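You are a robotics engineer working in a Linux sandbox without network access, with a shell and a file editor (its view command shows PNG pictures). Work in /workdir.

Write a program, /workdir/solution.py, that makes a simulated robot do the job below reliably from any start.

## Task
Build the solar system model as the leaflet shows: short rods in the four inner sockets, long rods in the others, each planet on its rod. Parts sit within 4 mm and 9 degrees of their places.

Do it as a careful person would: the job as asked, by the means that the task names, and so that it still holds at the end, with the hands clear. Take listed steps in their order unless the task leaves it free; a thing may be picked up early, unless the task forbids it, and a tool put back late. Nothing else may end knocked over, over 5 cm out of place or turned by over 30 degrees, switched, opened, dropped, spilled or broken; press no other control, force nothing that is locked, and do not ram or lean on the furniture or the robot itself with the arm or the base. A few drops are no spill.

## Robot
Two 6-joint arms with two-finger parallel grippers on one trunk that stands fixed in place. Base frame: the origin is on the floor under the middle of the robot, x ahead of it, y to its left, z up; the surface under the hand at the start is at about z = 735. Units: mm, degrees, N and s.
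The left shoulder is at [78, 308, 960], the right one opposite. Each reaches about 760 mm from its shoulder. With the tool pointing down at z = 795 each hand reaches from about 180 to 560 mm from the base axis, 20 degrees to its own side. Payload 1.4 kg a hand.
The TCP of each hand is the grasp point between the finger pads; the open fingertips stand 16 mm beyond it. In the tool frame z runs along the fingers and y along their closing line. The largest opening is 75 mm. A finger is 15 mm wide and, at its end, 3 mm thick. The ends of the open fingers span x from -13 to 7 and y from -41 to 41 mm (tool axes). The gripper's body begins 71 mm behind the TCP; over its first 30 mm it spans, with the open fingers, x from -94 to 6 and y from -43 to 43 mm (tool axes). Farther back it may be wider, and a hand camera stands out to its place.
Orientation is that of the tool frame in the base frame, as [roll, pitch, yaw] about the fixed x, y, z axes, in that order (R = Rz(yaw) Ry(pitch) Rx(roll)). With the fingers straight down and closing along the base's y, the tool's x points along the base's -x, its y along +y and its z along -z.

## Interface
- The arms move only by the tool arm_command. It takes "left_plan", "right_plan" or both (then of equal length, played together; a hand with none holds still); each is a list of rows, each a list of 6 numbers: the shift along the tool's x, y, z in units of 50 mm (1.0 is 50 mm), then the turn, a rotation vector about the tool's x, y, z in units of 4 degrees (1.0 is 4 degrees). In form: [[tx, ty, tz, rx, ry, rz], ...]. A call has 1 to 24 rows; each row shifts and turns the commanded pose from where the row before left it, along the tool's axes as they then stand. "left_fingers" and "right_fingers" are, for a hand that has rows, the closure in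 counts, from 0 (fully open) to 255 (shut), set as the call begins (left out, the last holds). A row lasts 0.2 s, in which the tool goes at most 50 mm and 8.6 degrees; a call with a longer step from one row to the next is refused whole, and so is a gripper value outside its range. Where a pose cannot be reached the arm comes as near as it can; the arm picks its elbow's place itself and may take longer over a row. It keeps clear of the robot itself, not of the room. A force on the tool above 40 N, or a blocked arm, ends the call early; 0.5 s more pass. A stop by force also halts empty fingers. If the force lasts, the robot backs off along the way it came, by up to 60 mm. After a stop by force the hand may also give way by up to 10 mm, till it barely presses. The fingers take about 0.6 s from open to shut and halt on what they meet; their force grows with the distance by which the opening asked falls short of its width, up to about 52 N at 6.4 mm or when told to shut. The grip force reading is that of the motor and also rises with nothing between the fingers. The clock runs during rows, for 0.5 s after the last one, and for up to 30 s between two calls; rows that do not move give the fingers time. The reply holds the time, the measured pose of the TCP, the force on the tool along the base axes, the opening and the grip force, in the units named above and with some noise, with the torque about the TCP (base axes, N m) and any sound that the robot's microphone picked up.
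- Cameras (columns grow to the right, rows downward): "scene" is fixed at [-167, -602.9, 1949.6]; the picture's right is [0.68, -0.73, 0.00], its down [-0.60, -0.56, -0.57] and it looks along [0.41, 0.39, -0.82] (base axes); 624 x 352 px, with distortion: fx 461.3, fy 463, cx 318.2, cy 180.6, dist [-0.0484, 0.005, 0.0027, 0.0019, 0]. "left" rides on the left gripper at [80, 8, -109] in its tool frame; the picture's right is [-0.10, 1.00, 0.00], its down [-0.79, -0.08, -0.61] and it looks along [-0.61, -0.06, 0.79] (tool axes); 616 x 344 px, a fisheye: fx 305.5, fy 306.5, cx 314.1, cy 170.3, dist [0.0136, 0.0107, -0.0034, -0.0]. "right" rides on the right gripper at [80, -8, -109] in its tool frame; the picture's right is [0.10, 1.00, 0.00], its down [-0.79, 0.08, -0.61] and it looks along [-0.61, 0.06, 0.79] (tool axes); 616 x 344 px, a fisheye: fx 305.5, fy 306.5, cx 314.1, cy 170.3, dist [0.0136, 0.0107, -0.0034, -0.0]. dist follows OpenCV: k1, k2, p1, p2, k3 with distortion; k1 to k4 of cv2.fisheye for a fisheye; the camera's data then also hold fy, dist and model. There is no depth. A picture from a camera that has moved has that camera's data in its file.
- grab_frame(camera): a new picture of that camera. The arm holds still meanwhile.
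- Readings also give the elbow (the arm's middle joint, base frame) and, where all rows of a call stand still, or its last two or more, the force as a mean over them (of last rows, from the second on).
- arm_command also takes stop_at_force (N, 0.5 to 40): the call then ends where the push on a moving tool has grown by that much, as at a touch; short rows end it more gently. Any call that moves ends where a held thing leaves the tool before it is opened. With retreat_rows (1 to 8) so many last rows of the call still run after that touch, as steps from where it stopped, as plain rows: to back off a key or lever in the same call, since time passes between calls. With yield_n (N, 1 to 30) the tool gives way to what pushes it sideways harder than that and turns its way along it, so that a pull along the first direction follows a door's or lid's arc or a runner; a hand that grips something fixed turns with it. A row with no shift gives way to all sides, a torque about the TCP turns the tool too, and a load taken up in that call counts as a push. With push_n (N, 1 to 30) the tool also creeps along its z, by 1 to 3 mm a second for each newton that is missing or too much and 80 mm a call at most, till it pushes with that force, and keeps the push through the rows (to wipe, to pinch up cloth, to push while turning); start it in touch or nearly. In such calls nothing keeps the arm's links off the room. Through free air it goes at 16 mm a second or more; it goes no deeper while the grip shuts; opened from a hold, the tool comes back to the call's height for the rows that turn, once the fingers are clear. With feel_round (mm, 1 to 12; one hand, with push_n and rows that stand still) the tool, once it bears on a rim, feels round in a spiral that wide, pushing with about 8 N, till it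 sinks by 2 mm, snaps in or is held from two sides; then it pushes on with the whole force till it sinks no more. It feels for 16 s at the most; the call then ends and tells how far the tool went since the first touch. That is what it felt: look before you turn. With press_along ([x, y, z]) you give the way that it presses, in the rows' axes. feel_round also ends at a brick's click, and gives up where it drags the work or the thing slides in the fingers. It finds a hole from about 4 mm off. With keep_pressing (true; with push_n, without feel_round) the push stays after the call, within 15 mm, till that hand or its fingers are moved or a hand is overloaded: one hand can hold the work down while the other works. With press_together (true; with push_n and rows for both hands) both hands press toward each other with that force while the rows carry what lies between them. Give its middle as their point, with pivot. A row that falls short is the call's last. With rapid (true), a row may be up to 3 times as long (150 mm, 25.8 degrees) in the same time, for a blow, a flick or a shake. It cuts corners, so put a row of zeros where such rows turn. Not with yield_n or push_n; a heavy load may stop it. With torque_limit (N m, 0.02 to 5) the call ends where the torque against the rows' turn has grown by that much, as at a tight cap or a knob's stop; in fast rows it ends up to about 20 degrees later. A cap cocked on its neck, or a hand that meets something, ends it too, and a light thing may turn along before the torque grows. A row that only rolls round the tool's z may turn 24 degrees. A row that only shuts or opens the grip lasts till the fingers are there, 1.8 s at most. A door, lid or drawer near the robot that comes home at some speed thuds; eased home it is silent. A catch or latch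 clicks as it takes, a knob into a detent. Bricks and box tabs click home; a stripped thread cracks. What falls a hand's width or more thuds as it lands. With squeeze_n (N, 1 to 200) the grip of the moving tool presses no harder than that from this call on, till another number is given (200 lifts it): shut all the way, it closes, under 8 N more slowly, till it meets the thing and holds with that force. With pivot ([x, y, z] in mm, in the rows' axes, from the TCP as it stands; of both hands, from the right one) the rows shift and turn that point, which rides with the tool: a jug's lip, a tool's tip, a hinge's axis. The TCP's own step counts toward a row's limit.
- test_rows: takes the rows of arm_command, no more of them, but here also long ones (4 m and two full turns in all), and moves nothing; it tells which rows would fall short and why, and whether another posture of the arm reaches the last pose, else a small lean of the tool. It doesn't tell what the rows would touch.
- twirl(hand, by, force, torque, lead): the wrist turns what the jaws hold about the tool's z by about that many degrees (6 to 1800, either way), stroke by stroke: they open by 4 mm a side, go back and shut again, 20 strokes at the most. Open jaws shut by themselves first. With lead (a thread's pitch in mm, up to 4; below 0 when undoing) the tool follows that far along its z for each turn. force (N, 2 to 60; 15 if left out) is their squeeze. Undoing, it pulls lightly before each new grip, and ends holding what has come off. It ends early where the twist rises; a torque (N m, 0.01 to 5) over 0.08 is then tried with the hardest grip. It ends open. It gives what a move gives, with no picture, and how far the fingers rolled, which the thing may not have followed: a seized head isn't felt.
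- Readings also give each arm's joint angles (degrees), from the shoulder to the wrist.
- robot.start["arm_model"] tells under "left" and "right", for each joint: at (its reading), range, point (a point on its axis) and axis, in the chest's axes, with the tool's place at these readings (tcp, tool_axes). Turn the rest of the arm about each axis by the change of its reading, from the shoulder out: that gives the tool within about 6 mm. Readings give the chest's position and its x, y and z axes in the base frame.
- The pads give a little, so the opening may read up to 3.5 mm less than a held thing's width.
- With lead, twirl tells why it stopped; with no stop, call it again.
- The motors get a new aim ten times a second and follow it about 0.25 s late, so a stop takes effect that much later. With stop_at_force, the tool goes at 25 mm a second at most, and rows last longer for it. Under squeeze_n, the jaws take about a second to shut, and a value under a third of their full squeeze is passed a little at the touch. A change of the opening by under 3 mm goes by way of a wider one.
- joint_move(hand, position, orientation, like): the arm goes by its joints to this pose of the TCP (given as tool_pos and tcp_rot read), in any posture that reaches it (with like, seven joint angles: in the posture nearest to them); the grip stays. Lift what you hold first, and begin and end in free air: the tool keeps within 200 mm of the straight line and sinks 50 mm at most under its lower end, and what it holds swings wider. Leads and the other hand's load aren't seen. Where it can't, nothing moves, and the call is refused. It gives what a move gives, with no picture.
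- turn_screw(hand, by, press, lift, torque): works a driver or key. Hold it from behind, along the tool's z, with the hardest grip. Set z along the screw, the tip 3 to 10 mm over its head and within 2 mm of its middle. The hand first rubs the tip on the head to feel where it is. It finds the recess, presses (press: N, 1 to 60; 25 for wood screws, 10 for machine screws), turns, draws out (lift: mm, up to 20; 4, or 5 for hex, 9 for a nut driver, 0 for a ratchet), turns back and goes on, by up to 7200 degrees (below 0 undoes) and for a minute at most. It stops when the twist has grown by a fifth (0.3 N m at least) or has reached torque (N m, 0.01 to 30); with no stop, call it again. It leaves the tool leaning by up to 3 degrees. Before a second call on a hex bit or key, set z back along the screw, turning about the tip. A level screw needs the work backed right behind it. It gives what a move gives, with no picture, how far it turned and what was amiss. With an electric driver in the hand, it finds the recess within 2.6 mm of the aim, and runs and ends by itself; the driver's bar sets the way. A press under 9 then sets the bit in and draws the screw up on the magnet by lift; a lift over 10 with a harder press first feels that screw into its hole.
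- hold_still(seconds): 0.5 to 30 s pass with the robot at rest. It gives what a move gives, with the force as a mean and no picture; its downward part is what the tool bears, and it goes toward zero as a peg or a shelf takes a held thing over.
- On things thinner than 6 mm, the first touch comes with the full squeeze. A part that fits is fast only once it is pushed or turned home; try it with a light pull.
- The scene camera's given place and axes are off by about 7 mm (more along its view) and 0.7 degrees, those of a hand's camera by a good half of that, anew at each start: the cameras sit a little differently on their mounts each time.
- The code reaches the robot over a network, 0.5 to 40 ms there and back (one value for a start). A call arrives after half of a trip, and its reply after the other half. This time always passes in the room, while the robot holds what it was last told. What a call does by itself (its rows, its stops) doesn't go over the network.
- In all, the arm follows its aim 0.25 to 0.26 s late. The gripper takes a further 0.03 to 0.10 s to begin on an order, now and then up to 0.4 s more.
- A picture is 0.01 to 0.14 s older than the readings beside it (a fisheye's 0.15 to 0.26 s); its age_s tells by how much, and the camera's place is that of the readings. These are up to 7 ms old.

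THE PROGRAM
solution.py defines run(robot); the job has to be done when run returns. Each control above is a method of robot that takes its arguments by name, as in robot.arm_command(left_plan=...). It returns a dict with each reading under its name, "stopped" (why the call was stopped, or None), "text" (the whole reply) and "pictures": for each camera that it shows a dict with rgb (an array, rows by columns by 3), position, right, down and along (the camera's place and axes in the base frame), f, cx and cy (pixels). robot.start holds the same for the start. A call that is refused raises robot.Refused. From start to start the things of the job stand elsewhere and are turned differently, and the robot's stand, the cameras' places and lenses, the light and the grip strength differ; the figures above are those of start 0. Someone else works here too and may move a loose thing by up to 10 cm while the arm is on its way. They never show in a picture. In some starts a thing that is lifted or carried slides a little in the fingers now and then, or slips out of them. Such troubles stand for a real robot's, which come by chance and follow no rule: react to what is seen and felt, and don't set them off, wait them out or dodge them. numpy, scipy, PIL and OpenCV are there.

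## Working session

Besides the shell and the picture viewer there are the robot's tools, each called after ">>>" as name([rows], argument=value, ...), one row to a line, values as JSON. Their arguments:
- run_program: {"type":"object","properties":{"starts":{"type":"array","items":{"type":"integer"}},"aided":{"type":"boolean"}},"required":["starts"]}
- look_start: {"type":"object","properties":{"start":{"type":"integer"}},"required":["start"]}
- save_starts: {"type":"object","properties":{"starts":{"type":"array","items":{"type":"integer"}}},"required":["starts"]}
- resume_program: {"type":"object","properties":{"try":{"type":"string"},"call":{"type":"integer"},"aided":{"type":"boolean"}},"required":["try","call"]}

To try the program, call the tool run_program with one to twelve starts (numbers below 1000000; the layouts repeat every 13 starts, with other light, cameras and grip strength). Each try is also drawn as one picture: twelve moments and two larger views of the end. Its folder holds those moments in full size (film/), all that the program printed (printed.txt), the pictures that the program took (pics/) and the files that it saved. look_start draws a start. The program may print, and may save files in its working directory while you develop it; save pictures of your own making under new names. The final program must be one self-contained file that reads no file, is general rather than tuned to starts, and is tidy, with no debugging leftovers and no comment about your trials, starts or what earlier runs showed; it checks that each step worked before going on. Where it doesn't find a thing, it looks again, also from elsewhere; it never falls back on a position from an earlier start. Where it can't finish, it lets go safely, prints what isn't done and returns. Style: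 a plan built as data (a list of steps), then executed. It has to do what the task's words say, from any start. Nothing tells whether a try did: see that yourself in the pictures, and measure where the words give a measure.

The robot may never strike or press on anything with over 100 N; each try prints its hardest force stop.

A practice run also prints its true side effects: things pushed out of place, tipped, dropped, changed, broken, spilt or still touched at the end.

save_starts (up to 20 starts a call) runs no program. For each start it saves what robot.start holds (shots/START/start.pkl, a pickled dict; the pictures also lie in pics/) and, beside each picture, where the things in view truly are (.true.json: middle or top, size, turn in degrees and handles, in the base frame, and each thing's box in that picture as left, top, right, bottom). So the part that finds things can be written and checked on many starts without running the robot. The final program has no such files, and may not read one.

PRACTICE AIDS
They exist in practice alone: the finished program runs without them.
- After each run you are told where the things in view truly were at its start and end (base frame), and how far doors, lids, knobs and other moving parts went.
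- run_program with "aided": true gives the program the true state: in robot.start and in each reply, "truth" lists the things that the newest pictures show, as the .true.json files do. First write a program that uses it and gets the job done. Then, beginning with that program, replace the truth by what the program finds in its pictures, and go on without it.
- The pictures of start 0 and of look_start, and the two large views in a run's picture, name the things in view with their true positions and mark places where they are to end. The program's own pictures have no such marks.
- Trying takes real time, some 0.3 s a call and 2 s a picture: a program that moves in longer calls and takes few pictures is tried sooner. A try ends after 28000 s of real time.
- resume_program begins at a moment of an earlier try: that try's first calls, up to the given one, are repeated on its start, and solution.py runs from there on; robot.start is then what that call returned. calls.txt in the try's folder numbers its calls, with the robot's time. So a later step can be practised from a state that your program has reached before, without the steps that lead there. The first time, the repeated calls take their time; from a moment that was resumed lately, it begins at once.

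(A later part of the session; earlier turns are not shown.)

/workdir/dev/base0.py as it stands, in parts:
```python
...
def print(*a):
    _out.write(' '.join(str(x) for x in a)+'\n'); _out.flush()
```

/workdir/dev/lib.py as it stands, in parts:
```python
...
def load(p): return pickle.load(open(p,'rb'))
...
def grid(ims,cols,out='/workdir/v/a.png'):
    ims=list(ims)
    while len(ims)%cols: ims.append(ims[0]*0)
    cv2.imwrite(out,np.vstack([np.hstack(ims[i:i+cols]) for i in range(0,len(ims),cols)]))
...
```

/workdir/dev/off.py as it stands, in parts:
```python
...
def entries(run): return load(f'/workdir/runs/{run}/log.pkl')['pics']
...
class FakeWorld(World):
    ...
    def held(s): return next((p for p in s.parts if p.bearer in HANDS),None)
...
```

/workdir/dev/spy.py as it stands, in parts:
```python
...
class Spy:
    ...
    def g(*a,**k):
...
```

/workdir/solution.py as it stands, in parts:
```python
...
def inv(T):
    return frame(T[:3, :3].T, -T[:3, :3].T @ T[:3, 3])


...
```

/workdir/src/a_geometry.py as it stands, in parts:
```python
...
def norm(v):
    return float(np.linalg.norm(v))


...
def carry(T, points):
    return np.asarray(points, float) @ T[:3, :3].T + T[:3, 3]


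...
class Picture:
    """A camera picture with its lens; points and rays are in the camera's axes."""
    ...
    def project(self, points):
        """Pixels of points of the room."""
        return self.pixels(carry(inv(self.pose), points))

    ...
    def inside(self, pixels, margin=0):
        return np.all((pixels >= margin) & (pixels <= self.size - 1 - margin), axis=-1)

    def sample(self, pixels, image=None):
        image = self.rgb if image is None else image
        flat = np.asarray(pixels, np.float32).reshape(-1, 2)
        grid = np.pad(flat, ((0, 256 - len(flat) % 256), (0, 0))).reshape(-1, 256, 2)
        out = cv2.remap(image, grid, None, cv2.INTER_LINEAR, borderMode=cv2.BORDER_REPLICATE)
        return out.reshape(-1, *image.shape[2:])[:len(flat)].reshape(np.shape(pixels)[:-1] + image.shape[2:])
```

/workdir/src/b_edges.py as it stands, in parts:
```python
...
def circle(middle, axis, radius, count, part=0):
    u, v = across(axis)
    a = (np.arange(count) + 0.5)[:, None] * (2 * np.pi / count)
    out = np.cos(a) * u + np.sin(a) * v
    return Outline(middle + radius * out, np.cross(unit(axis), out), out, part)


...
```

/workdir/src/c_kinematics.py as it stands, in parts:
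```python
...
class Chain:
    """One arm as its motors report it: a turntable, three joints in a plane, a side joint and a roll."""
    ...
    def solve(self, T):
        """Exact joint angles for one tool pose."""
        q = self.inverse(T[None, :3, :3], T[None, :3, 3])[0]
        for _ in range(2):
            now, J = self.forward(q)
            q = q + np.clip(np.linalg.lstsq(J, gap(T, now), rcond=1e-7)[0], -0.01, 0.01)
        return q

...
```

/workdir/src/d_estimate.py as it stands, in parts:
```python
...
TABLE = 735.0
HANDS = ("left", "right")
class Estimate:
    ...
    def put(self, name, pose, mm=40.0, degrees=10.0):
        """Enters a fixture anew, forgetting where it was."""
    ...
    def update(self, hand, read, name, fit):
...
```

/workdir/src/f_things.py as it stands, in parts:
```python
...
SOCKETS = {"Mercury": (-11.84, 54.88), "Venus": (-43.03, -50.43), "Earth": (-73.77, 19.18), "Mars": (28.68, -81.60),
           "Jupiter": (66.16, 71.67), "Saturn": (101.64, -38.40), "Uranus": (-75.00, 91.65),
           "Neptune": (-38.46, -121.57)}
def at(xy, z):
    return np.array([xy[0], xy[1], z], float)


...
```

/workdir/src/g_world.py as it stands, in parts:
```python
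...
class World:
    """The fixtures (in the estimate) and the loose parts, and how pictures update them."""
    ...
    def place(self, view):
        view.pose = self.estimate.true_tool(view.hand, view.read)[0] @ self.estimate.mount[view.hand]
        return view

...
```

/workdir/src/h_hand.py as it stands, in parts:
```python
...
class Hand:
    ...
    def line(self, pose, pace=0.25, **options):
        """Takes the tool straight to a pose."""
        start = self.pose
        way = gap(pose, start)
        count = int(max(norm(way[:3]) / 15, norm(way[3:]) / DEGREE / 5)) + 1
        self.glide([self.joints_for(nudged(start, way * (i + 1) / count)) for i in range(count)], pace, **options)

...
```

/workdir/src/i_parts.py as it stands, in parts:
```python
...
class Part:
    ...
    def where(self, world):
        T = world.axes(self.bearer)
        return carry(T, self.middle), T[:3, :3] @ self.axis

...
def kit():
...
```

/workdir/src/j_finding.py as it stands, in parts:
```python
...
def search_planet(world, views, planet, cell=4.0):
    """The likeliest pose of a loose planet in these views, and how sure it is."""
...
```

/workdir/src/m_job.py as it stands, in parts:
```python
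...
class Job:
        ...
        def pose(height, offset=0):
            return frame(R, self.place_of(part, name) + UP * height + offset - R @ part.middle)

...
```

```bash
cd /workdir; cat src/m_job.py dev/spy.py dev/p11.py dev/hook.py dev/off.py dev/lib.py dev/ex.sh dev/build.sh dev/ov.py
```

```text
# ---------------------------------------------------------------- the job

VANTAGES = [("right", (330, -350, 960), 80, 0, OPEN), ("right", (400, -330, 970), 0, 10, 0),
            ("right", (420, -170, 1000), 15, 25, 0), ("right", (330, -70, 980), 25, 5, 0),
            ("left", (350, 90, 980), -20, 5, OPEN), ("left", (340, 260, 990), 0, 5, 0),
            ("left", (420, 130, 1010), -10, 25, 0)]


class Job:
    def __init__(self, robot):
        chest = np.array([0.0, 0.0, 960.0])
        self.estimate = Estimate({name: Chain(robot.start["arm_model"][name], chest) for name in HANDS})
        self.world = World(self.estimate)
        self.hands = self.world.hands = {name: Hand(robot, name, self.estimate) for name in HANDS}
        self.rods, self.planets = kit()
        self.world.parts = self.rods + list(self.planets.values())
        self.standing = {}

    # ---- getting about and looking

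    def travel(self, hand, pose, fingers=None, alone=True):
        for other in self.hands.values():
            if alone and other is not hand and other.busy:
                self.park(other)
        hand.busy = True
        balls = np.vstack([hand_balls(max(hand.width, fingers or 0))] + ([hand.load.balls()] if hand.load else []))
        for pace in (1.0, 0.5, 0.5):
            try:
                hand.glide(plan_route(hand, Room(self.world), hand.joints_for(pose), balls), pace, fingers=fingers)
            except Stopped:
                self.check_load(hand)
            if norm(gap(hand.pose, pose)[:3]) < 5:
                return
        raise Trouble("the arm does not get there")

    def park(self, hand):
        self.travel(hand, frame(aimed(0, 5), [290, 470 * hand.side, 1020]), alone=False)
        hand.busy = False

    def look(self, hand, needed=None):
        view = hand.look()
        for fixture in (BASE, RACK, TRAY):
            if not self.world.track(view, fixture) and fixture is needed:
                raise Trouble(f"the {fixture.name} is not where it was")
        return self.world.place(view)

    def survey(self):
        views = []
        for name, position, yaw, pitch, fingers in VANTAGES:
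            self.travel(self.hands[name], frame(aimed(yaw, pitch), position), fingers)
            views.append(self.hands[name].look())
        for name in ("right", "left"):
            own = [view for view in views if view.hand == name]
            self.hands[name].calibrate(own)
            found = sorted(((*self.world.search([view], BASE), view) for view in own), key=lambda hit: -hit[0])
            for _, pose, view in found:
                anew = not self.estimate.knows(BASE.name)
                if anew:
                    self.estimate.put(BASE.name, pose)
                self.world.track(view, BASE, anew)
        for fixture in (TRAY, RACK, LEAFLET):
            self.estimate.put(fixture.name, self.world.search(views, fixture)[1], 10, 3.5)
            for view in views:
                self.world.track(view, fixture)
        views = [self.world.place(view) for view in views]
        for rod, xy in zip(self.rods, RACK.places):
            rod.put(self.world, RACK.name, carry(self.world.axes(RACK.name), at(xy, RACK.TOP + rod.drop)), UP, True)
        for name in ("Uranus", "Neptune", "Saturn", "Mars", "Jupiter", "Earth", "Mercury", "Venus"):
            pose, sure = search_planet(self.world, views, self.planets[name])
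            self.lay(self.planets[name], pose)

    def lay(self, planet, pose):
        on_peg = floor_under(self.world, pose[None, :3, 3])[0] > TABLE + TRAY.TOP + 4
        axis = UP if on_peg or angle(pose[:3, 2], UP) < 12 else pose[:3, 2]
        planet.put(self.world, TRAY.name if on_peg else "table", pose[:3, 3], axis, on_peg)

    # ---- taking a part

    def check_load(self, hand):
        if hand.load and abs(hand.width + 1.3 - hand.load.width) > 4:
            hand.load.bearer, hand.load = None, None
            raise Trouble("the part is not between the fingers")

    def pick(self, grasp):
        hand, part = grasp.hand, grasp.part
        self.travel(hand, shifted(grasp.pose(self.world), -STANDOFF * grasp.take[:, 2]), grasp.opening)
        view = self.look(hand, RACK if part.bearer == RACK.name else None)
        if isinstance(part, Planet):
            pose, sure = measure_planet(self.world, [view], part, *part.where(self.world))
            if sure < 0.15:
                raise Trouble(f"{part.name} is not where it was")
            self.lay(part, pose)
        hand.line(grasp.pose(self.world))
        hand.grip(0)
        self.look(hand)
        part.put(self.world, hand.name, *part.where(self.world))
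        part.middle[1] = 0
        if part.level_grip:
            part.axis = unit(part.axis * [1, 0, 1])
        hand.load, part.grasped = part, frame(basis(part.axis), part.middle)
        self.check_load(hand)
        hand.line(shifted(hand.pose, UP * (part.depth + 12)), 0.15)
        self.watch(hand)

    def watch(self, hand, needed=None):
        """Looks at what the hand holds and at what lies beyond it."""
        self.check_load(hand)
        part, view = hand.load, self.look(hand, needed)
        pose, degrees = hand.pose @ part.grasped, 3.0 if part.width > 2 * part.radius else 0.1
        fit = fit_part(self.world, view, part, pose, 2.0, degrees)
        if fit.share > 0.5 and isinstance(part, Planet):
            pose = agreed([fit], pose, 0.7, degrees, 0.15)
            part.put(self.world, hand.name, pose[:3, 3], pose[:3, 2])

    # ---- fitting a part

    def place_of(self, part, name):
        """Where the middle of this rod or planet is to end."""
        foot = Base.SOCKET_TOP - Rod.depth
        if isinstance(part, Planet):
            foot += self.standing[name].length - part.depth
        return carry(self.world.axes(BASE.name), at(SOCKETS[name], foot + part.drop))

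    def seat(self, hand, R, name):
        part = hand.load
        R = swing(R @ part.axis, UP) @ R

        def pose(height, offset=0):
            return frame(R, self.place_of(part, name) + UP * height + offset - R @ part.middle)

        def miss(offset=0):
            middle, axis = part.where(self.world)
            return middle - axis * part.drop - (self.place_of(part, name) + offset - UP * part.drop)

        self.travel(hand, pose(part.depth + 18))
        self.watch(hand, BASE)
        side = unit(R[:, 1] * [1, 1, 0])
        strokes = 0
        for ahead, aside in ((0, 0), (0, 0), (1.5, 0), (-1.5, 0)):
            offset = ahead * np.cross(side, UP) + aside * side
            for count in range(6):
                strokes += 1
                hand.stroke(pose(part.depth + (2.5 if strokes > 1 else 5), offset), max(1 / strokes, 0.35))
                self.watch(hand, BASE)
                if norm(miss(offset)[:2]) < 0.6 + 0.1 * count:
                    break
            way = miss()[2] - part.depth + 5
            short = way - hand.lower(way)
            if short < 3.8:
                hand.lower(miss()[2] + 5 - short)
                self.watch(hand)
                if abs(miss()[2]) < 2.4 and norm(miss()[:2]) < 4:
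                    return
                hand.line(shifted(hand.pose, UP * (part.depth + 5 - miss()[2])), 0.15, trust=0)
        raise Trouble(f"the {part.name} does not go home")

    def release(self, hand, bearer, fitted):
        part = hand.load
        hand.grip(opening_for(part, 12))
        part.put(self.world, bearer, *part.where(self.world), fitted)
        hand.load = None
        hand.line(shifted(hand.pose, -STANDOFF * hand.pose[:3, 2]))

    def fit(self, parts, name):
        grasp = plan_grasp(self.world, parts, self.place_of(parts[0], name))
        if grasp.hand is None:
            raise Trouble("there is no way to take it")
        self.pick(grasp)
        self.seat(grasp.hand, grasp.leave, name)
        self.release(grasp.hand, BASE.name, True)
        grasp.part.put(self.world, BASE.name, self.place_of(grasp.part, name), UP, True)
        self.look(grasp.hand)
        return grasp.part

    def stand_rod(self, name, kind):
        self.standing[name] = self.fit([rod for rod in self.rods if rod.name == kind and rod.bearer == "rack"], name)

    def mount_planet(self, name):
        self.fit([self.planets[name]], name)

TN={'small grey':'Mercury','cream':'Venus','blue and green':'Earth','red':'Mars','striped orange':'Jupiter','ringed yellow':'Saturn','teal':'Uranus','dark blue':'Neptune'}
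class Spy:
    """dev: counts calls, logs pictures' meta data"""
    def __init__(s,robot): s.robot=robot; s.start=robot.start; s.n=0; s.t=0; s.truth=[]; s.pics=[]; s.job=None; s.depth=0; s.cpu=time.process_time()
    def __getattr__(s,name):
        def call(**k):
            r=getattr(s.robot,name)(**k); s.n+=1; s.t=r.get('time',s.t)
            if name=='grab_frame': s.truth=r.get('truth') or []; s.data={a:b for a,b in r['pictures'][k['camera']].items() if a!='rgb'}
            if r.get('stopped'): log('   !!',s.n,r['stopped'])
            for l in r.get('text','').splitlines():
                if not l.startswith(('left','right','chest','time','stopped','truth','stops so')) and name=='arm_command' and l.strip(): log('   ..',s.n,l[:200])
            return r
        return call
SPY=None
def say(*a): log(f'{SPY.n:4d} {SPY.t:6.0f}'+' '*SPY.depth,*a)
def after(cls,name,post=None,pre=None):
    f=getattr(cls,name) if not isinstance(cls,dict) else cls[name]
    def g(*a,**k):
        if pre: pre(*a,**k)
        SPY.depth+=1
        try: r=f(*a,**k)
        except Trouble as e:
            if not hasattr(e,'said'): e.said=1; say('TROUBLE in',name,e)
            raise
        finally: SPY.depth-=1
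        if post: post(r,*a,**k)
        return r
    if isinstance(cls,dict): cls[name]=g
    else: setattr(cls,name,g)
def true_of(part,W):
    n=[t for t in SPY.truth if TN.get(t['name'].replace(' planet',''),t['name'])==part.name]
    if not n or not part.bearer: return ''
    t=min(n,key=lambda t:norm(t['centre']-part.where(W)[0])); return f"true {t['centre']} tilt {t['tilt']} z {t['foot_top_z']}"
def note_view(v,tag):
    W=SPY.job.world; h=W.hands[v.hand]
    SPY.pics.append(dict(n=SPY.n,tag=tag,hand=v.hand,data=SPY.data,width=v.width,pose=v.pose,mount=W.estimate.mount[v.hand],balance=h.balance,truth=SPY.truth,tools={k:x.pose for k,x in W.hands.items()},
        fixtures={f.name:T for f,T in W.fixtures()},parts=[(p.name,p.bearer,*p.where(W),p.fitted) for p in W.parts if p.bearer]))
def tip_miss(job,h):
    p=h.load; m,a=p.where(job.world); t=m-a*p.drop; B=job.world.axes('base')
    n=min(SOCKETS,key=lambda n:norm((carry(B,at(SOCKETS[n],0))-t)[:2])); d=t-carry(B,at(SOCKETS[n],18+(0 if isinstance(p,Rod) else (60 if n in('Mercury','Venus','Earth','Mars') else 95)-p.depth)))
    side=unit(h.pose[:3,1]*[1,1,0]); return np.array([d@np.cross(side,UP),d@side,d[2]])
def spy_on(robot):
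    global SPY
    SPY=Spy(robot); G=globals()
    after(Job,'__init__',lambda r,j,*a:setattr(SPY,'job',j))
    after(Job,'look',lambda v,j,h,*a,**k:note_view(v,sys._getframe(2).f_code.co_name))
    after(Job,'travel',lambda r,j,h,p,*a,**k:say('travel',h.name,p[:3,3].round(0),'err',gap(h.pose,p)[:3]))
    after(Job,'watch',lambda r,j,h,*a,**k:say('watch',h.load.middle,h.load.axis,'miss',tip_miss(j,h),'w',h.width,true_of(h.load,j.world)))
    after(Hand,'lower',lambda r,h,mm:say(f'lower {mm:.1f} went {r:.1f} miss',tip_miss(SPY.job,h) if h.load else '','F',h.force))
    after(Hand,'line',lambda r,h,p,*a,**k:say('line err',gap(h.pose,p)[:3],'F',h.force))
    after(Hand,'grip',lambda r,h,w:say('grip',w,h.width))
    after(Job,'pick',None,lambda j,g:say('PICK',g.part.name,g.hand.name,f'cost {g.cost:.1f} open {g.opening} pitch {angle(g.take[:,2],-UP):.0f}',g.part.where(j.world)[0].round(0),g.part.bearer))
    after(Job,'release',lambda r,j,h,*a,**k:say('released'))
    after(Job,'seat')
    after(G,'fit_part',lambda f,W,v,p,T,*a,**k:p.bearer in HANDS and say(f'fit {f.hits}/{f.seen}',np.bincount(f.parts),W.hands[p.bearer].pose[:3,:3].T@(f.pose[:3,3]-T[:3,3])))
    after(G,'measure_planet',lambda r,W,V,p,m,*a,**k:say('measure',p.name,len(V),r[0][:3,3],'moved',r[0][:3,3]-m,f'tilt {angle(r[0][:3,2],UP):.0f} sure {r[1]:.2f}',true_of(p,W)))
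    return SPY
def spy_end():
    say('END cpu',round(time.process_time()-SPY.cpu)); pickle.dump(dict(pics=SPY.pics),open('log.pkl','wb'))
def run(robot):
  robot=spy_on(robot); job=Job(robot)
  try:
    job.survey(); N=list(SOCKETS); 
    for act,*a in [('stand_rod',n,'short rod') for n in N[:4]]+[('mount_planet',n) for n in N[:4]]+[('stand_rod',n,'long rod') for n in N[4:]]+[('mount_planet',n) for n in N[4:]]:
        say('=====',act,*a)
        try: getattr(job,act)(*a)
        except (Trouble,KeyError) as e:
          try:
            for h in job.hands.values():
                if h.load or h.busy: job.look(h)
                if h.busy and h.pose[2,3]<900: h.line(shifted(h.pose,UP*30))
                if h.load:
                    p=h.load
                    job.travel(h,frame(aimed(0,10),[330,h.side*470,765 if isinstance(p,Planet) else 830])); job.release(h,'table',False)
                elif h.busy: job.travel(h,frame(aimed(0,10),[*h.pose[:2,3],960]),0); job.look(h)
          except Trouble: pass
    for h in job.hands.values(): job.park(h)
  except Exception: log(traceback.format_exc())
  spy_end()

import pickle, time, traceback, sys
np.set_printoptions(precision=2,suppress=True,linewidth=200)
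_out=open('out.txt','w')
def log(*a):
    _out.write(' '.join(str(x) for x in a)+'\n'); _out.flush()
from lib import *
class Fake: pass
def entries(run): return load(f'/workdir/runs/{run}/log.pkl')['pics']
import functools
@functools.lru_cache(None)
def picfiles(run):
    fs=sorted((f for f in glob.glob(f"/workdir/runs/{run}/pics/*.png") if not os.path.basename(f).startswith('000')),key=lambda x:int(os.path.basename(x).split('_')[0]))
    ns=[int(l.split()[0]) for l in open(f"/workdir/runs/{run}/calls.txt") if 'grab' in l]
    return dict(zip(ns,fs))
def picture(run,e): return cv2.imread(picfiles(run)[e['n']])[...,::-1].copy()
def view_of(run,e):
    h=Fake(); h.name=e['hand']; h.width=e['width']; h.given_mount=e['mount']; h.balance=e['balance']; h.estimate=Fake(); h.estimate.mount={e['hand']:e['mount']}
    v=View(dict(e['data'],rgb=picture(run,e)),h); v.pose=e['pose']; v.n=e['n']; return v
class FakeWorld(World):
    def __init__(s,e):
        s.e=e; s.hands={}; s.parts=[]
        for k,T in e['tools'].items(): s.hands[k]=Fake(); s.hands[k].pose=T
        s.planets=kit()[1]
        for n,b,m,a,f in e['parts']:
            p=s.planets[n] if n in s.planets else Rod(n,60. if 'short' in n else 95.); p.put(s,b,m,a,f); s.parts.append(p)
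    def axes(s,name): return s.hands[name].pose if name in s.hands else np.eye(4) if name=='table' else s.e['fixtures'][name]
    def fixtures(s): return [(f,s.e['fixtures'][f.name]) for f in FIXTURES if f.name in s.e['fixtures']]
    def held(s): return next((p for p in s.parts if p.bearer in HANDS),None)
def crop(v,pts,c,half=60,s=3,gain=1.3,text=''):
    im=show(v,pts,s,gain); x,y=(np.array(c)*s).astype(int); h=half*s
    im=np.pad(im,((h,h),(h,h),(0,0))); x=np.clip(x,0,im.shape[1]-2*h); y=np.clip(y,0,im.shape[0]-2*h); im=im[y:y+2*h,x:x+2*h].copy()
    cv2.putText(im,text,(4,14),0,.45,(0,255,255)); return im
def drawn(v,part,pose): return v.project(carry(pose,part.outline(carry(inv(pose),v.pose[:3,3])).points))
def at_call(run,n): 
    e=[e for e in entries(run) if e['n']==n][0]; return e,view_of(run,e),FakeWorld(e)
import glob,pickle,sys,os
_g=globals()
for f in sorted(glob.glob('/workdir/src/[a-y]_*.py')):
    exec(compile(open(f).read(),f,'exec'),_g)
np.set_printoptions(precision=2,suppress=True,linewidth=170)
def load(p): return pickle.load(open(p,'rb'))
def show(pic,pts,s=2,gain=1.3,cols=((0,255,0),(0,0,255),(255,0,255),(255,255,0))):
    im=cv2.resize(np.clip(pic.rgb[...,::-1]*gain,0,255).astype('uint8'),None,fx=s,fy=s,interpolation=cv2.INTER_CUBIC)
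    for P,c in zip(pts,cols):
        for p in np.asarray(P).reshape(-1,2):
            if np.all(np.abs(p)<5000): cv2.circle(im,tuple(int(round(v)) for v in ((p+0.5)*s-0.5)*16),16,c,-1,cv2.LINE_AA,4)
    return im
def grid(ims,cols,out='/workdir/v/a.png'):
    ims=list(ims)
    while len(ims)%cols: ims.append(ims[0]*0)
    cv2.imwrite(out,np.vstack([np.hstack(ims[i:i+cols]) for i in range(0,len(ims),cols)]))
def plot(series,w=300,h=220,title='',lim=None):
    im=np.full((h,w,3),255,'uint8'); A=np.concatenate([np.column_stack(s[:2]) for s in series]); lo,hi=A.min(0),A.max(0)
    if lim is not None: lo,hi=np.array(lim[0],float),np.array(lim[1],float)
    f=lambda p:tuple(int(v) for v in ((p[0]-lo[0])/(hi[0]-lo[0]+1e-9)*(w-20)+10,h-10-(p[1]-lo[1])/(hi[1]-lo[1]+1e-9)*(h-30)))
    cv2.line(im,f((lo[0],0)),f((hi[0],0)),(200,200,200));cv2.line(im,f((0,lo[1])),f((0,hi[1])),(200,200,200))
    for s,c in zip(series,((0,0,255),(255,0,0),(0,160,0),(0,0,0),(255,0,255),(0,160,255))):
        for p in zip(*s[:2]): cv2.circle(im,f(p),2,c,-1)
    cv2.putText(im,f'{title} x{lo[0]:.1f}..{hi[0]:.1f} y{lo[1]:.1f}..{hi[1]:.1f}',(4,12),0,.4,(0,0,0)); cv2.rectangle(im,(0,0),(w-1,h-1),(0,0,0)); return im
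SURVEYS=sorted(glob.glob('/workdir/runs/00[78]_start*/log.pkl'),key=lambda f:int(f.split('start')[1].split('/')[0])%13)
def readpose(r,h): return frame(from_euler(r[h+'_tcp_rot']),r[h+'_tool_pos'])
TN={'small grey':'Mercury','cream':'Venus','blue and green':'Earth','red':'Mars','striped orange':'Jupiter','ringed yellow':'Saturn','teal':'Uranus','dark blue':'Neptune'}
def tname(t): return TN.get(t['name'].replace(' planet',''),t['name'])
#!/bin/bash
# ex.sh run from to [grep -v pattern]
awk -v a=$2 -v b=$3 '{n=$1; if(n==".."||n=="!!") n=$2; if(n>=a&&n<=b) print}' /workdir/runs/$1/out.txt | sed 's/  */ /g;s/\[ /[/g;s/ \]/]/g' | grep -vE "${4:-zzzz}" | cut -c1-170
#!/bin/bash
# usage: build.sh probe.py  -> library + dev helpers + probe ; no argument -> the final program
cd /workdir
if [ -z "$1" ]; then cat src/[a-z]_*.py > solution.py; else cat src/[a-z]_*.py dev/hook.py "$@" > solution.py; fi
python3 -c "import ast;ast.parse(open('/workdir/solution.py').read())" && wc -l solution.py
from off import *
def overlay(run,n,s=1.0):
    E=entries(run); e=min(E,key=lambda e:abs(e['n']-n)); v=view_of(run,e); W=FakeWorld(e); A=[];B=[];C=[]
    for f,T in W.fixtures(): A.append(drawn(v,f,T)[carry(inv(v.pose)@T,f.outline(carry(inv(T),v.pose[:3,3])).points)[:,2]>5])
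    for p in W.parts:
        m,a=p.where(W)
        if carry(inv(v.pose),m)[2]>5: (B if p.bearer in HANDS else C).append(drawn(v,p,frame(basis(a),m))[::2])
    z=np.zeros((0,2)); im=show(v,[np.vstack(A),np.vstack(B+[z]),np.vstack(C+[z])],2,1.5); im=cv2.resize(im,None,fx=s/2,fy=s/2,interpolation=cv2.INTER_AREA)
    cv2.putText(im,f"{run[-2:]} {e['n']} {e['tag']}",(4,14),0,.5,(0,255,255)); return im
if __name__=='__main__':
    a=sys.argv[2:]; grid([overlay(f'{sys.argv[1]}_start{x.split(":")[0]}',int(x.split(":")[1]),1.2 if len(a)<=4 else .85) for x in a],2 if len(a)<=4 else 3)
```

View /workdir/start0/pics/000_scene.png

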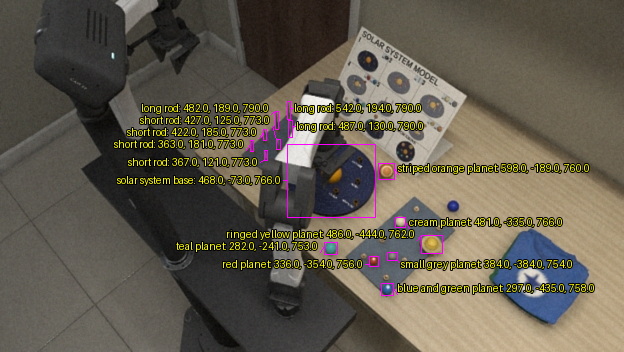

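```bash
cd /workdir; ls runs | tail -15; for s in 26 29 30 38 34 27 28; do echo == $s; grep -n -B3 "TROUBLE" runs/016_start$s/out.txt | sed 's/  */ /g' | cut -c1-150 | grep -v "^--" | head -24; done | head -120
```

```text
015_start10
015_start5
015_start8
016_start26
016_start27
016_start28
016_start29
016_start30
016_start31
016_start32
016_start34
016_start35
016_start36
016_start37
016_start38
== 26
200- 174 316 fit 36/43 [36] [-1.42 0.86 1.92]
201- 174 316 watch [-0.15 0.74 12.35] [-0. 0. -1.] miss [-2.08 -2.47 3.93] w 22.2 true [457.0, -23.0, 824.0] tilt 1 z [813.0, 835.0]
202- 175 318 line err [ 0.39 -0.59 -1.33] F [-1. -0.8 -2. ]
203: 175 318 TROUBLE in seat the Mercury does not go home
332- 290 510 fit 70/74 [10 58 2] [ 3.42 0.29 -0.2 ]
333- 290 510 watch [15.2 0. 29.3] [-0.61 -0. -0.79] miss [-1.49 -0.7 18.03] w 6.7 true [523.0, 3.0, 819.0] tilt 5 z [771.0, 867.0]
334- 291 512 lower 7.4 went 2.8 miss [ 0.86 -0.39 15.29] F [1.1 0.2 4. ]
335: 291 512 TROUBLE in seat the long rod does not go home
402- 351 614 line err [-0.33 -0.01 -1.77] F [-0.9 0.1 -1.8]
403- 352 614 fit 69/71 [10 58 1] [-1.17 -0.34 1.11]
404- 352 614 watch [19.09 0. 26.4 ] [-0.71 -0. -0.71] miss [-14.72 190.19 15.16] w 6.7 true [542.0, 195.0, 816.0] tilt 0 z [768.0, 863.0]
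405: 355 623 TROUBLE in travel the arm does not get there
== 29
329- 285 502 line err [-3.84 -0.56 -8.13] F [ 1.7 0.1 -2. ]
330- 286 502 fit 41/41 [41] [ 0.5 0.05 -0.37]
331- 286 502 watch [-0.04 0.05 3.25] [-0.79 -0. -0.61] miss [ 101.63 -261.82 -86.15] w 48.5 true [624.0, -230.0, 775.0] tilt 1 z [750.0, 800.0]
332: 289 510 TROUBLE in travel the arm does not get there
380- 337 595 fit 32/36 [32] [-0.74 -0.02 -0.59]
381- 337 595 watch [-1.59 -0.01 1.77] [-0.71 -0. -0.71] miss [-1.14 0.84 13.64] w 35.1 true [392.0, 191.0, 869.0] tilt 46 z [838.0, 900.0]
382- 338 597 lower 7.6 went 3.5 miss [ 2.17 0.52 10.15] F [ 0.9 -0.5 2.6]
383: 338 597 TROUBLE in seat the Uranus does not go home
384- 340 600 line err [ 0.23 -0.35 -5.74] F [ 0.7 -0.6 -1.8]
385: 344 613 TROUBLE in travel the arm does not get there
427- 384 681 fit 14/16 [14] [-0.43 0.02 -0.28]
428- 384 681 watch [3.07 0.01 3.12] [-0.71 -0. -0.7 ] miss [-1.86 0.03 14.8 ] w 34.0 
429- 385 683 lower 8.8 went 4.8 miss [ 2.32 -0.16 9.96] F [-0.6 -0.7 2.6]
430: 385 683 TROUBLE in seat the Neptune does not go home
== 30
121- 106 195 line err [ 0.79 0.04 -0.75] F [-1.1 0.2 -1.8]
122- 107 195 fit 26/34 [ 8 17 1] [-1.29 -0.2 0.34]
123- 107 195 watch [ 3.14 0. 15.23] [-0.49 -0. -0.87] miss [ 31.63 187.43 16.39] w 6.7 true [461.0, 288.0, 799.0] tilt 0 z [769.0, 829.0]
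124: 110 203 TROUBLE in travel the arm does not get there
196- 177 320 fit 32/33 [32] [0.9 0.09 2.97]
197- 177 320 watch [-2.82 0.05 6.78] [-0.7 0. -0.71] miss [-1. 0.01 14.73] w 29.3 true [447.0, -43.0, 831.0] tilt 64 z [805.0, 856.0]
198- 178 322 lower 8.7 went 3.8 miss [ 2.29 0.36 11.03] F [-0.5 -0.9 3.8]
199: 178 322 TROUBLE in seat the Venus does not go home
238- 214 385 released
239- 215 385 ===== mount_planet Mars
240- 217 388 line err [1.24 0.43 3.45] F [-4.9 -5.7 -1.7]
241: 220 394 TROUBLE in travel the arm does not get there
290- 266 468 ===== stand_rod Saturn long rod
291- 266 468 PICK long rod left cost 0.6 open 24.0 pitch 45 [579. 227. 790.] rack
292- 267 472 travel left [543. 234. 855.] err [0.78 1.25 2.79]
293: 268 472 TROUBLE in look the rack is not where it was
294- 270 475 line err [-1.79 0.91 -2.77] F [-1.2 -0.6 -1.7]
295: 273 482 TROUBLE in travel the arm does not get there
378- 353 611 fit 56/71 [ 9 46 1] [-0.69 -0.5 -0.76]
379- 353 611 watch [15.21 0. 30.91] [-0.51 0. -0.86] miss [-1.28 0.52 17.73] w 6.7 true [445.0, -114.0, 818.0] tilt 0 z [770.0, 865.0]
380- 354 613 lower 7.1 went 2.3 miss [-0.25 -0.87 15.43] F [ 3.1 -2. 4.2]
381: 354 613 TROUBLE in seat the long rod does not go home
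396- 367 639 fit 47/47 [47] [-1.45 0.01 2.15]
397- 367 639 watch [-0.79 -0.02 5.8 ] [-0.71 0. -0.71] miss [314.87 7.47 -50.13] w 47.8 true [635.0, -371.0, 778.0] tilt 4 z [751.0, 805.0]
== 38
97- 81 157 line err [ 0.3 0.04 -0.04] F [-1.1 -0.8 -1.9]
98- 82 157 fit 29/31 [10 18 1] [-0. -0.36 -1.65]
99- 82 157 watch [ 1.96 0. 17. ] [-0.26 -0. -0.97] miss [ 36.46 178.8 17.61] w 6.5 true [371.0, 328.0, 801.0] tilt 0 z [771.0, 831.0]
100: 85 165 TROUBLE in travel the arm does not get there
181- 155 291 released
182- 156 291 ===== mount_planet Mars
183- 158 294 line err [-0.88 -0.19 -2.48] F [-3.1 -2.9 -1.2]
184: 161 299 TROUBLE in travel the arm does not get there
288- 253 451 fit 36/46 [36] [-0.43 0.33 0.21]
289- 253 451 watch [-3.41 0.32 0.98] [-0.61 0. -0.8 ] miss [ 52.86 -141.4 -84.54] w 48.5 true [575.0, -108.0, 777.0] tilt 106 z [737.0, 817.0]
290- 254 455 travel right [475. 134. 889.] err [-1.87 -1.84 -0.64]
291: 255 455 TROUBLE in look the base is not where it was
== 34
306- 255 450 fit 36/44 [36] [ 0.27 0.1 -1.45]
307- 255 450 watch [-2.02 0.08 0.84] [-0.61 -0. -0.79] miss [ 48.33 -177.36 -41.53] w 47.8 true [540.0, -152.0, 785.0] tilt 1 z [760.0, 810.0]
308- 257 456 travel right [470. 152. 889.] err [2.06 0.52 3.9 ]
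309: 258 456 TROUBLE in look the base is not where it was
358- 301 536 released
359- 302 536 ===== mount_planet Neptune
360- 302 536 PICK Neptune right cost 5.7 open 52.0 pitch 30 [ 603. -197. 749.] table
361: 306 552 TROUBLE in travel the arm does not get there
362- 308 554 line err [-1.7 -0.31 -6.12] F [ 1.1 1.2 -1.2]
363: 311 562 TROUBLE in travel the arm does not get there
== 27
182- 157 279 PICK Venus right cost 1.4 open 47.0 pitch 45 [ 678. -144. 749.] table
183- 159 286 travel right [ 643. -151. 785.] err [1.73 0.92 1.89]
184- 160 286 measure Venus 1 [ 678.09 -144.49 749.03] moved [0. 0. 0.] tilt 0 sure 0.08 true [678.0, -149.0, 750.0] tilt 0 z [735.0, 764.0]
185: 160 286 TROUBLE in pick Venus is not where it was
186- 162 289 line err [-3.49 -0.98 -8.66] F [-0.3 0.2 -1.8]
187- !! 164 stopped in row 3 (right hand): the force on the tool passed its limit at 40 N (the readings are from after the stop); the commanded pose i
188- !! 165 stopped in row 4 (right hand): the force on the tool passed its limit at 40 N (the readings are from after the stop); the commanded pose i
189: 165 295 TROUBLE in travel the arm does not get there
258- 228 402 fit 28/41 [28] [ 0.79 -0.08 -1.93]
259- 228 402 watch [ 3.93 -0.05 7.72] [-0.5 0. -0.86] miss [-0.81 -0.09 12.5 ] w 25.3 true [526.0, 46.0, 827.0] tilt 154 z [809.0, 845.0]
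260- 229 404 lower 6.5 went 2.1 miss [ 0.87 -0.33 10.43] F [-3.3 -4.2 0.9]
261: 229 404 TROUBLE in seat the Mars does not go home
398- 351 605 line err [-1.94 0.45 -4.95] F [ 0.4 0.1 -1.4]
399- 352 605 fit 105/121 [74 31] [-2.78 -0.01 0.32]
400- 352 605 watch [-2.07 -0.03 -0.19] [-0.69 0. -0.72] miss [ 319.97 -120.57 -83.07] w 56.3 true [629.0, -284.0, 772.0] tilt 1 z [752.0, 792.0]
401: 355 613 TROUBLE in travel the arm does not get there
413- 367 637 fit 34/34 [34] [-0.07 0.14 -0.17]
414- 367 637 watch [0.63 0.13 0.97] [-0.79 -0. -0.61] miss [-159.9 -113.76 -69.51] w 35.2 true [413.0, -181.0, 785.0] tilt 0 z [767.0, 803.0]
415- 368 642 travel right [428. 230. 884.] err [-2.91 -0.16 1.51]
416: 369 642 TROUBLE in look the base is not where it was
417- 371 645 line err [ 0.99 -0.64 -4.33] F [-1.1 -1.4 -1.5]
418- !! 375 stopped in row 7 (right hand): the force on the tool passed its limit at 40 N (the readings are from after the stop); the commanded pose i
419: 375 658 TROUBLE in travel the arm does not get there
477- 427 743 fit 10/15 [10] [-0.3 0.68 -0.43]
== 28
324- 282 496 watch [-3.64 -0.02 3.62] [-0.71 0. -0.71] miss [-121.44 -76.02 -38.23] w 48.2 true [544.0, -146.0, 788.0] tilt 0 z [764.0, 813.0]
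325- !! 283 stopped in row 11 (right hand): the held thing left the tool; the commanded pose is now the measured one
326- .. 283 heard: thud
327: 283 499 TROUBLE in travel the part is not between the fingers
328- 285 502 line err [-1.06 -2.41 5.04] F [-1.9 0.2 -1.5]
329: 288 509 TROUBLE in travel the arm does not get there
```

```bash
cd /workdir; ls runs/016_start38; sed -n 82,86p runs/016_start38/calls.txt | cut -c1-400; grep -n "" runs/016_start38/out.txt | sed -n 93,104p | cut -c1-220; head -c 1500 runs/016_start38/printed.txt
```

```text
calls.txt
film
film.png
log.pkl
out.txt
pics
printed.txt
solution.py
82 156.8 s grab_frame
83 161.8 s arm_command
84 163.5 s arm_command
85 165.3 s arm_command
86 165.3 s grab_frame
93:  75    146 PICK short rod left cost 0.3 open 24.0 pitch 15 [370. 326. 773.] rack
94:  76    150  travel left [356. 326. 834.] err [-0.3  -0.69  0.03]
95:  78    153  line err [-0.24 -0.5  -0.57] F [ 0.5 -0.5  1.1]
96:  79    154  grip 0 6.5
97:  81    157  line err [ 0.3   0.04 -0.04] F [-1.1 -0.8 -1.9]
98:  82    157   fit 29/31 [10 18  1] [-0.   -0.36 -1.65]
99:  82    157  watch [ 1.96  0.   17.  ] [-0.26 -0.   -0.97] miss [ 36.46 178.8   17.61] w 6.5 true [371.0, 328.0, 801.0] tilt 0 z [771.0, 831.0]
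100:  85    165   TROUBLE in travel the arm does not get there
101:  87    168 line err [0.07 0.8  2.1 ] F [-0.1  0.5 -2.2]
102:  88    173 travel left [330. 470. 830.] err [ 0.12 -0.89  0.05]
103:  89    174  grip 20.0 20.5
104:  90    177  line err [ 0.01 -0.54 -1.02] F [ 0.1 -0.5 -2. ]
```

```bash
cd /workdir/dev; cat > q1.py <<'E'
from off import *
st=load(glob.glob('/workdir/shots/*/start.pkl')[0])
CH={h:Chain(st['arm_model'][h],np.array([0,0,960.])) for h in HANDS}
print(np.degrees(CH['left'].limits).T, np.degrees(CH['right'].limits).T)
for s,n,sock in ((38,86,'Mars'),(38,162,'Mars'),(30,111,'Mars'),(26,356,'Neptune'),(29,290,'Jupiter'),(34,307,None),(27,160,None),(27,166,None)):
    run=f'016_start{s}'; E=entries(run); e=min(E,key=lambda e:abs(e['n']-n)); W=FakeWorld(e)
    given=Picture(dict(e['data'],rgb=np.zeros((2,2,3)))).given
    read=given@inv(e['mount']); h=e['hand']; q=CH[h].solve(read)
    T=e['tools'][h]
    print(s,e['n'],h,'q',np.degrees(q).round(0),'tool',T[:3,3].round(0),'z',T[:3,2],'x',T[:3,0], 'sock',carry(e['fixtures']['base'],at(SOCKETS[sock],0)).round(0) if sock else '', 'held',W.held().where(W)[0].round(0) if W.held() else '')
E
python3 q1.py
```

```text
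[[-148.    -88.     21.74  -88.      2.   -118.  ]
 [ 173.    118.    175.     88.    178.    118.  ]] [[-148.    -88.     21.76  -88.      2.   -118.  ]
 [ 173.    118.    175.     88.    178.    118.  ]]
38 86 left q [39. 57. 54. 56. 90. -0.] tool [444. -17. 826.] z [ 0.19 -0.14 -0.97] x [-0.74  0.63 -0.24] sock [448. -19. 735.] held [446. -18. 809.]
38 164 left q [-3. 42. 71. 60. 89. -2.] tool [482. 319. 873.] z [ 0.13 -0.01 -0.99] x [-0.99  0.   -0.13] sock [449. -18. 735.] held 
30 111 left q [40. 74. 24. 55. 91. -0.] tool [507. -74. 825.] z [ 0.37 -0.3  -0.88] x [-0.67  0.57 -0.47] sock [511. -80. 735.] held [510. -77. 810.]
26 356 left q [52. 58. 53. 29. 93.  1.] tool [ 435. -187.  854.] z [ 0.45 -0.53 -0.72] x [-0.46  0.56 -0.69] sock [ 438. -195.  735.] held [ 438. -190.  822.]
29 290 right q [47. 67. 35. 27. 96.  6.] tool [530. 177. 886.] z [ 0.6   0.51 -0.62] x [-0.47 -0.4  -0.79] sock [536. 179. 735.] held [532. 178. 884.]
34 307 right q [ 25.  68.  49.  55. 119. -92.] tool [ 595. -177.  799.] z [ 0.27 -0.42 -0.86] x [ 0.42 -0.75  0.5 ] sock  held 
27 160 right q [14. 54. 79. -2. 91.  1.] tool [ 646. -151.  787.] z [ 0.7   0.12 -0.7 ] x [-0.69 -0.12 -0.71] sock  held 
27 167 right q [ 22.   2. 148.   8.  78. -76.] tool [ 327. -200.  804.] z [ 0.23  0.28 -0.93] x [ 0.17 -0.95 -0.25] sock  held 
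```

```bash
cd /workdir/dev; cat d3.py | head -20; cat > q2.py <<'E'
from off import *
import collections
c=collections.Counter()
for run in sorted(glob.glob('/workdir/runs/016_*')):
    seen={}
    for e in entries(os.path.basename(run)):
        B=e['fixtures']['base']
        for t in e['truth']:
            if 'rod' in t['name'] and norm((np.array(t['centre'])-B[:3,3])[:2])<140 and t['foot_top_z'][0]<755 and t['tilt']<20 and not any(b in HANDS for _,b,*_ in e['parts']):
                seen[tuple(np.round(np.array(t['centre'][:2])/15))]=t['tilt']
    c.update(seen.values())
print(c); print(e['truth'][0])
E
python3 q2.py
```

```text
from lib import *
import time
K=load('keep.pkl'); TR=load('truths.pkl'); rows=[]
for (f,E,V,_,G),(_,truth,_) in zip(K,TR):
    t0=time.time(); W=World(E); rods,planets=kit(); W.parts=list(planets.values()); s=f[14:25]; row=[]
    for v in V: v._grain=None
    for n in ('Uranus','Neptune','Saturn','Mars','Jupiter','Earth','Mercury','Venus'):
        p=planets[n]; T,sure=search_planet(W,V,p); p.put(W,'table',T[:3,3],T[:3,2])
        e=norm((T[:3,3]-carry(inv(G),truth[n]['centre']))[:2]); s+=f' {n[:3]} {sure:.2f} e{e:.1f}'+(f' t{angle(T[:3,2],UP):.0f}' if p.ring else '')
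        v=min([v for v in V if in_sight(v,T[None,:3,3],[])[0]],key=lambda v:norm(v.pose[:3,3]-T[:3,3]))
        im=show(v,[v.project(carry(T,p.outline(carry(inv(T),v.pose[:3,3])).points[::3]))],2,1.1); h=55; x,y=(v.project(T[:3,3])*2).astype(int); row.append(np.pad(im,((h,h),(h,h),(0,0)))[y:y+2*h,x:x+2*h])
    rows.append(np.vstack(row)); s+=' | 2nd'
    for n in ('Mercury','Venus','Earth','Neptune'):
        p=planets[n]; d=Planet('x',p.radius); d.put(W,'table',*p.where(W)); W.parts.append(d); s+=f' {search_planet(W,V,p)[1]:.2f}'
    print(s,round(time.time()-t0,1))
cv2.imwrite('/workdir/v/a.png',np.hstack(rows))
Counter({0: 92})
{'name': 'solar system base', 'centre': [416.0, 64.0, 766.0], 'size': [280.0, 280.0, 62.0], 'yaw': -89.0, 'tilt': 0, 'foot_top_z': [735.0, 797.0]}
```

```bash
cd /workdir/dev; cat > q3.py <<'E'
from lib import *
K=load('keep.pkl'); ims=[]; OUT=[]
for f,E,V,_,G in K:
    W=World(E); rods,planets=kit(); W.parts=list(planets.values())
    for v in V: v._grain=None
    for n in ('Uranus','Neptune','Saturn','Mars','Jupiter','Earth','Mercury','Venus'):
        p=planets[n]; T,sure=search_planet(W,V,p); p.put(W,'table',T[:3,3],T[:3,2])
    OUT.append((f,E,{n:p.where(W) for n,p in planets.items()}))
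    c=3.0; xs=np.arange(900,100,-c); ys=np.arange(560,-640,-c); g=np.stack(np.meshgrid(xs,ys,indexing='ij'),-1); P=np.dstack([g,np.full(g.shape[:2],TABLE+8)])
    acc=np.zeros(g.shape[:2]+(3,)); ws=np.zeros(g.shape[:2])
    for v in V:
        px=W.place(v).project(P); w=v.inside(px,2)*(v.sample(px,v.blocked)<.5)/np.linalg.norm(P-v.pose[:3,3],axis=-1)**12*1e30
        acc+=v.sample(px)*w[...,None]; ws+=w
    im=np.clip(acc/(ws[...,None]+1e-30),0,255)[...,::-1].astype('uint8').copy()
    for x in (200,400,600): cv2.line(im,(0,int((900-x)/c)),(8,int((900-x)/c)),(0,255,0))
    cv2.line(im,(int(560/c),250),(int(560/c),270),(0,255,0)); cv2.line(im,(0,int(700/c)),(400,int(700/c)),(0,255,0))
    for p in planets.values(): m=p.where(W)[0]; cv2.circle(im,(int((560-m[1])/c),int((900-m[0])/c)),int(p.radius/c)+2,(255,0,255))
    cv2.putText(im,str(int(f.split('start')[1].split('/')[0])%13),(4,14),0,.5,(0,255,255)); ims.append(im)
pickle.dump(OUT,open('layouts.pkl','wb')); grid(ims,4)
E
python3 q3.py
```

```text
(no output)
```

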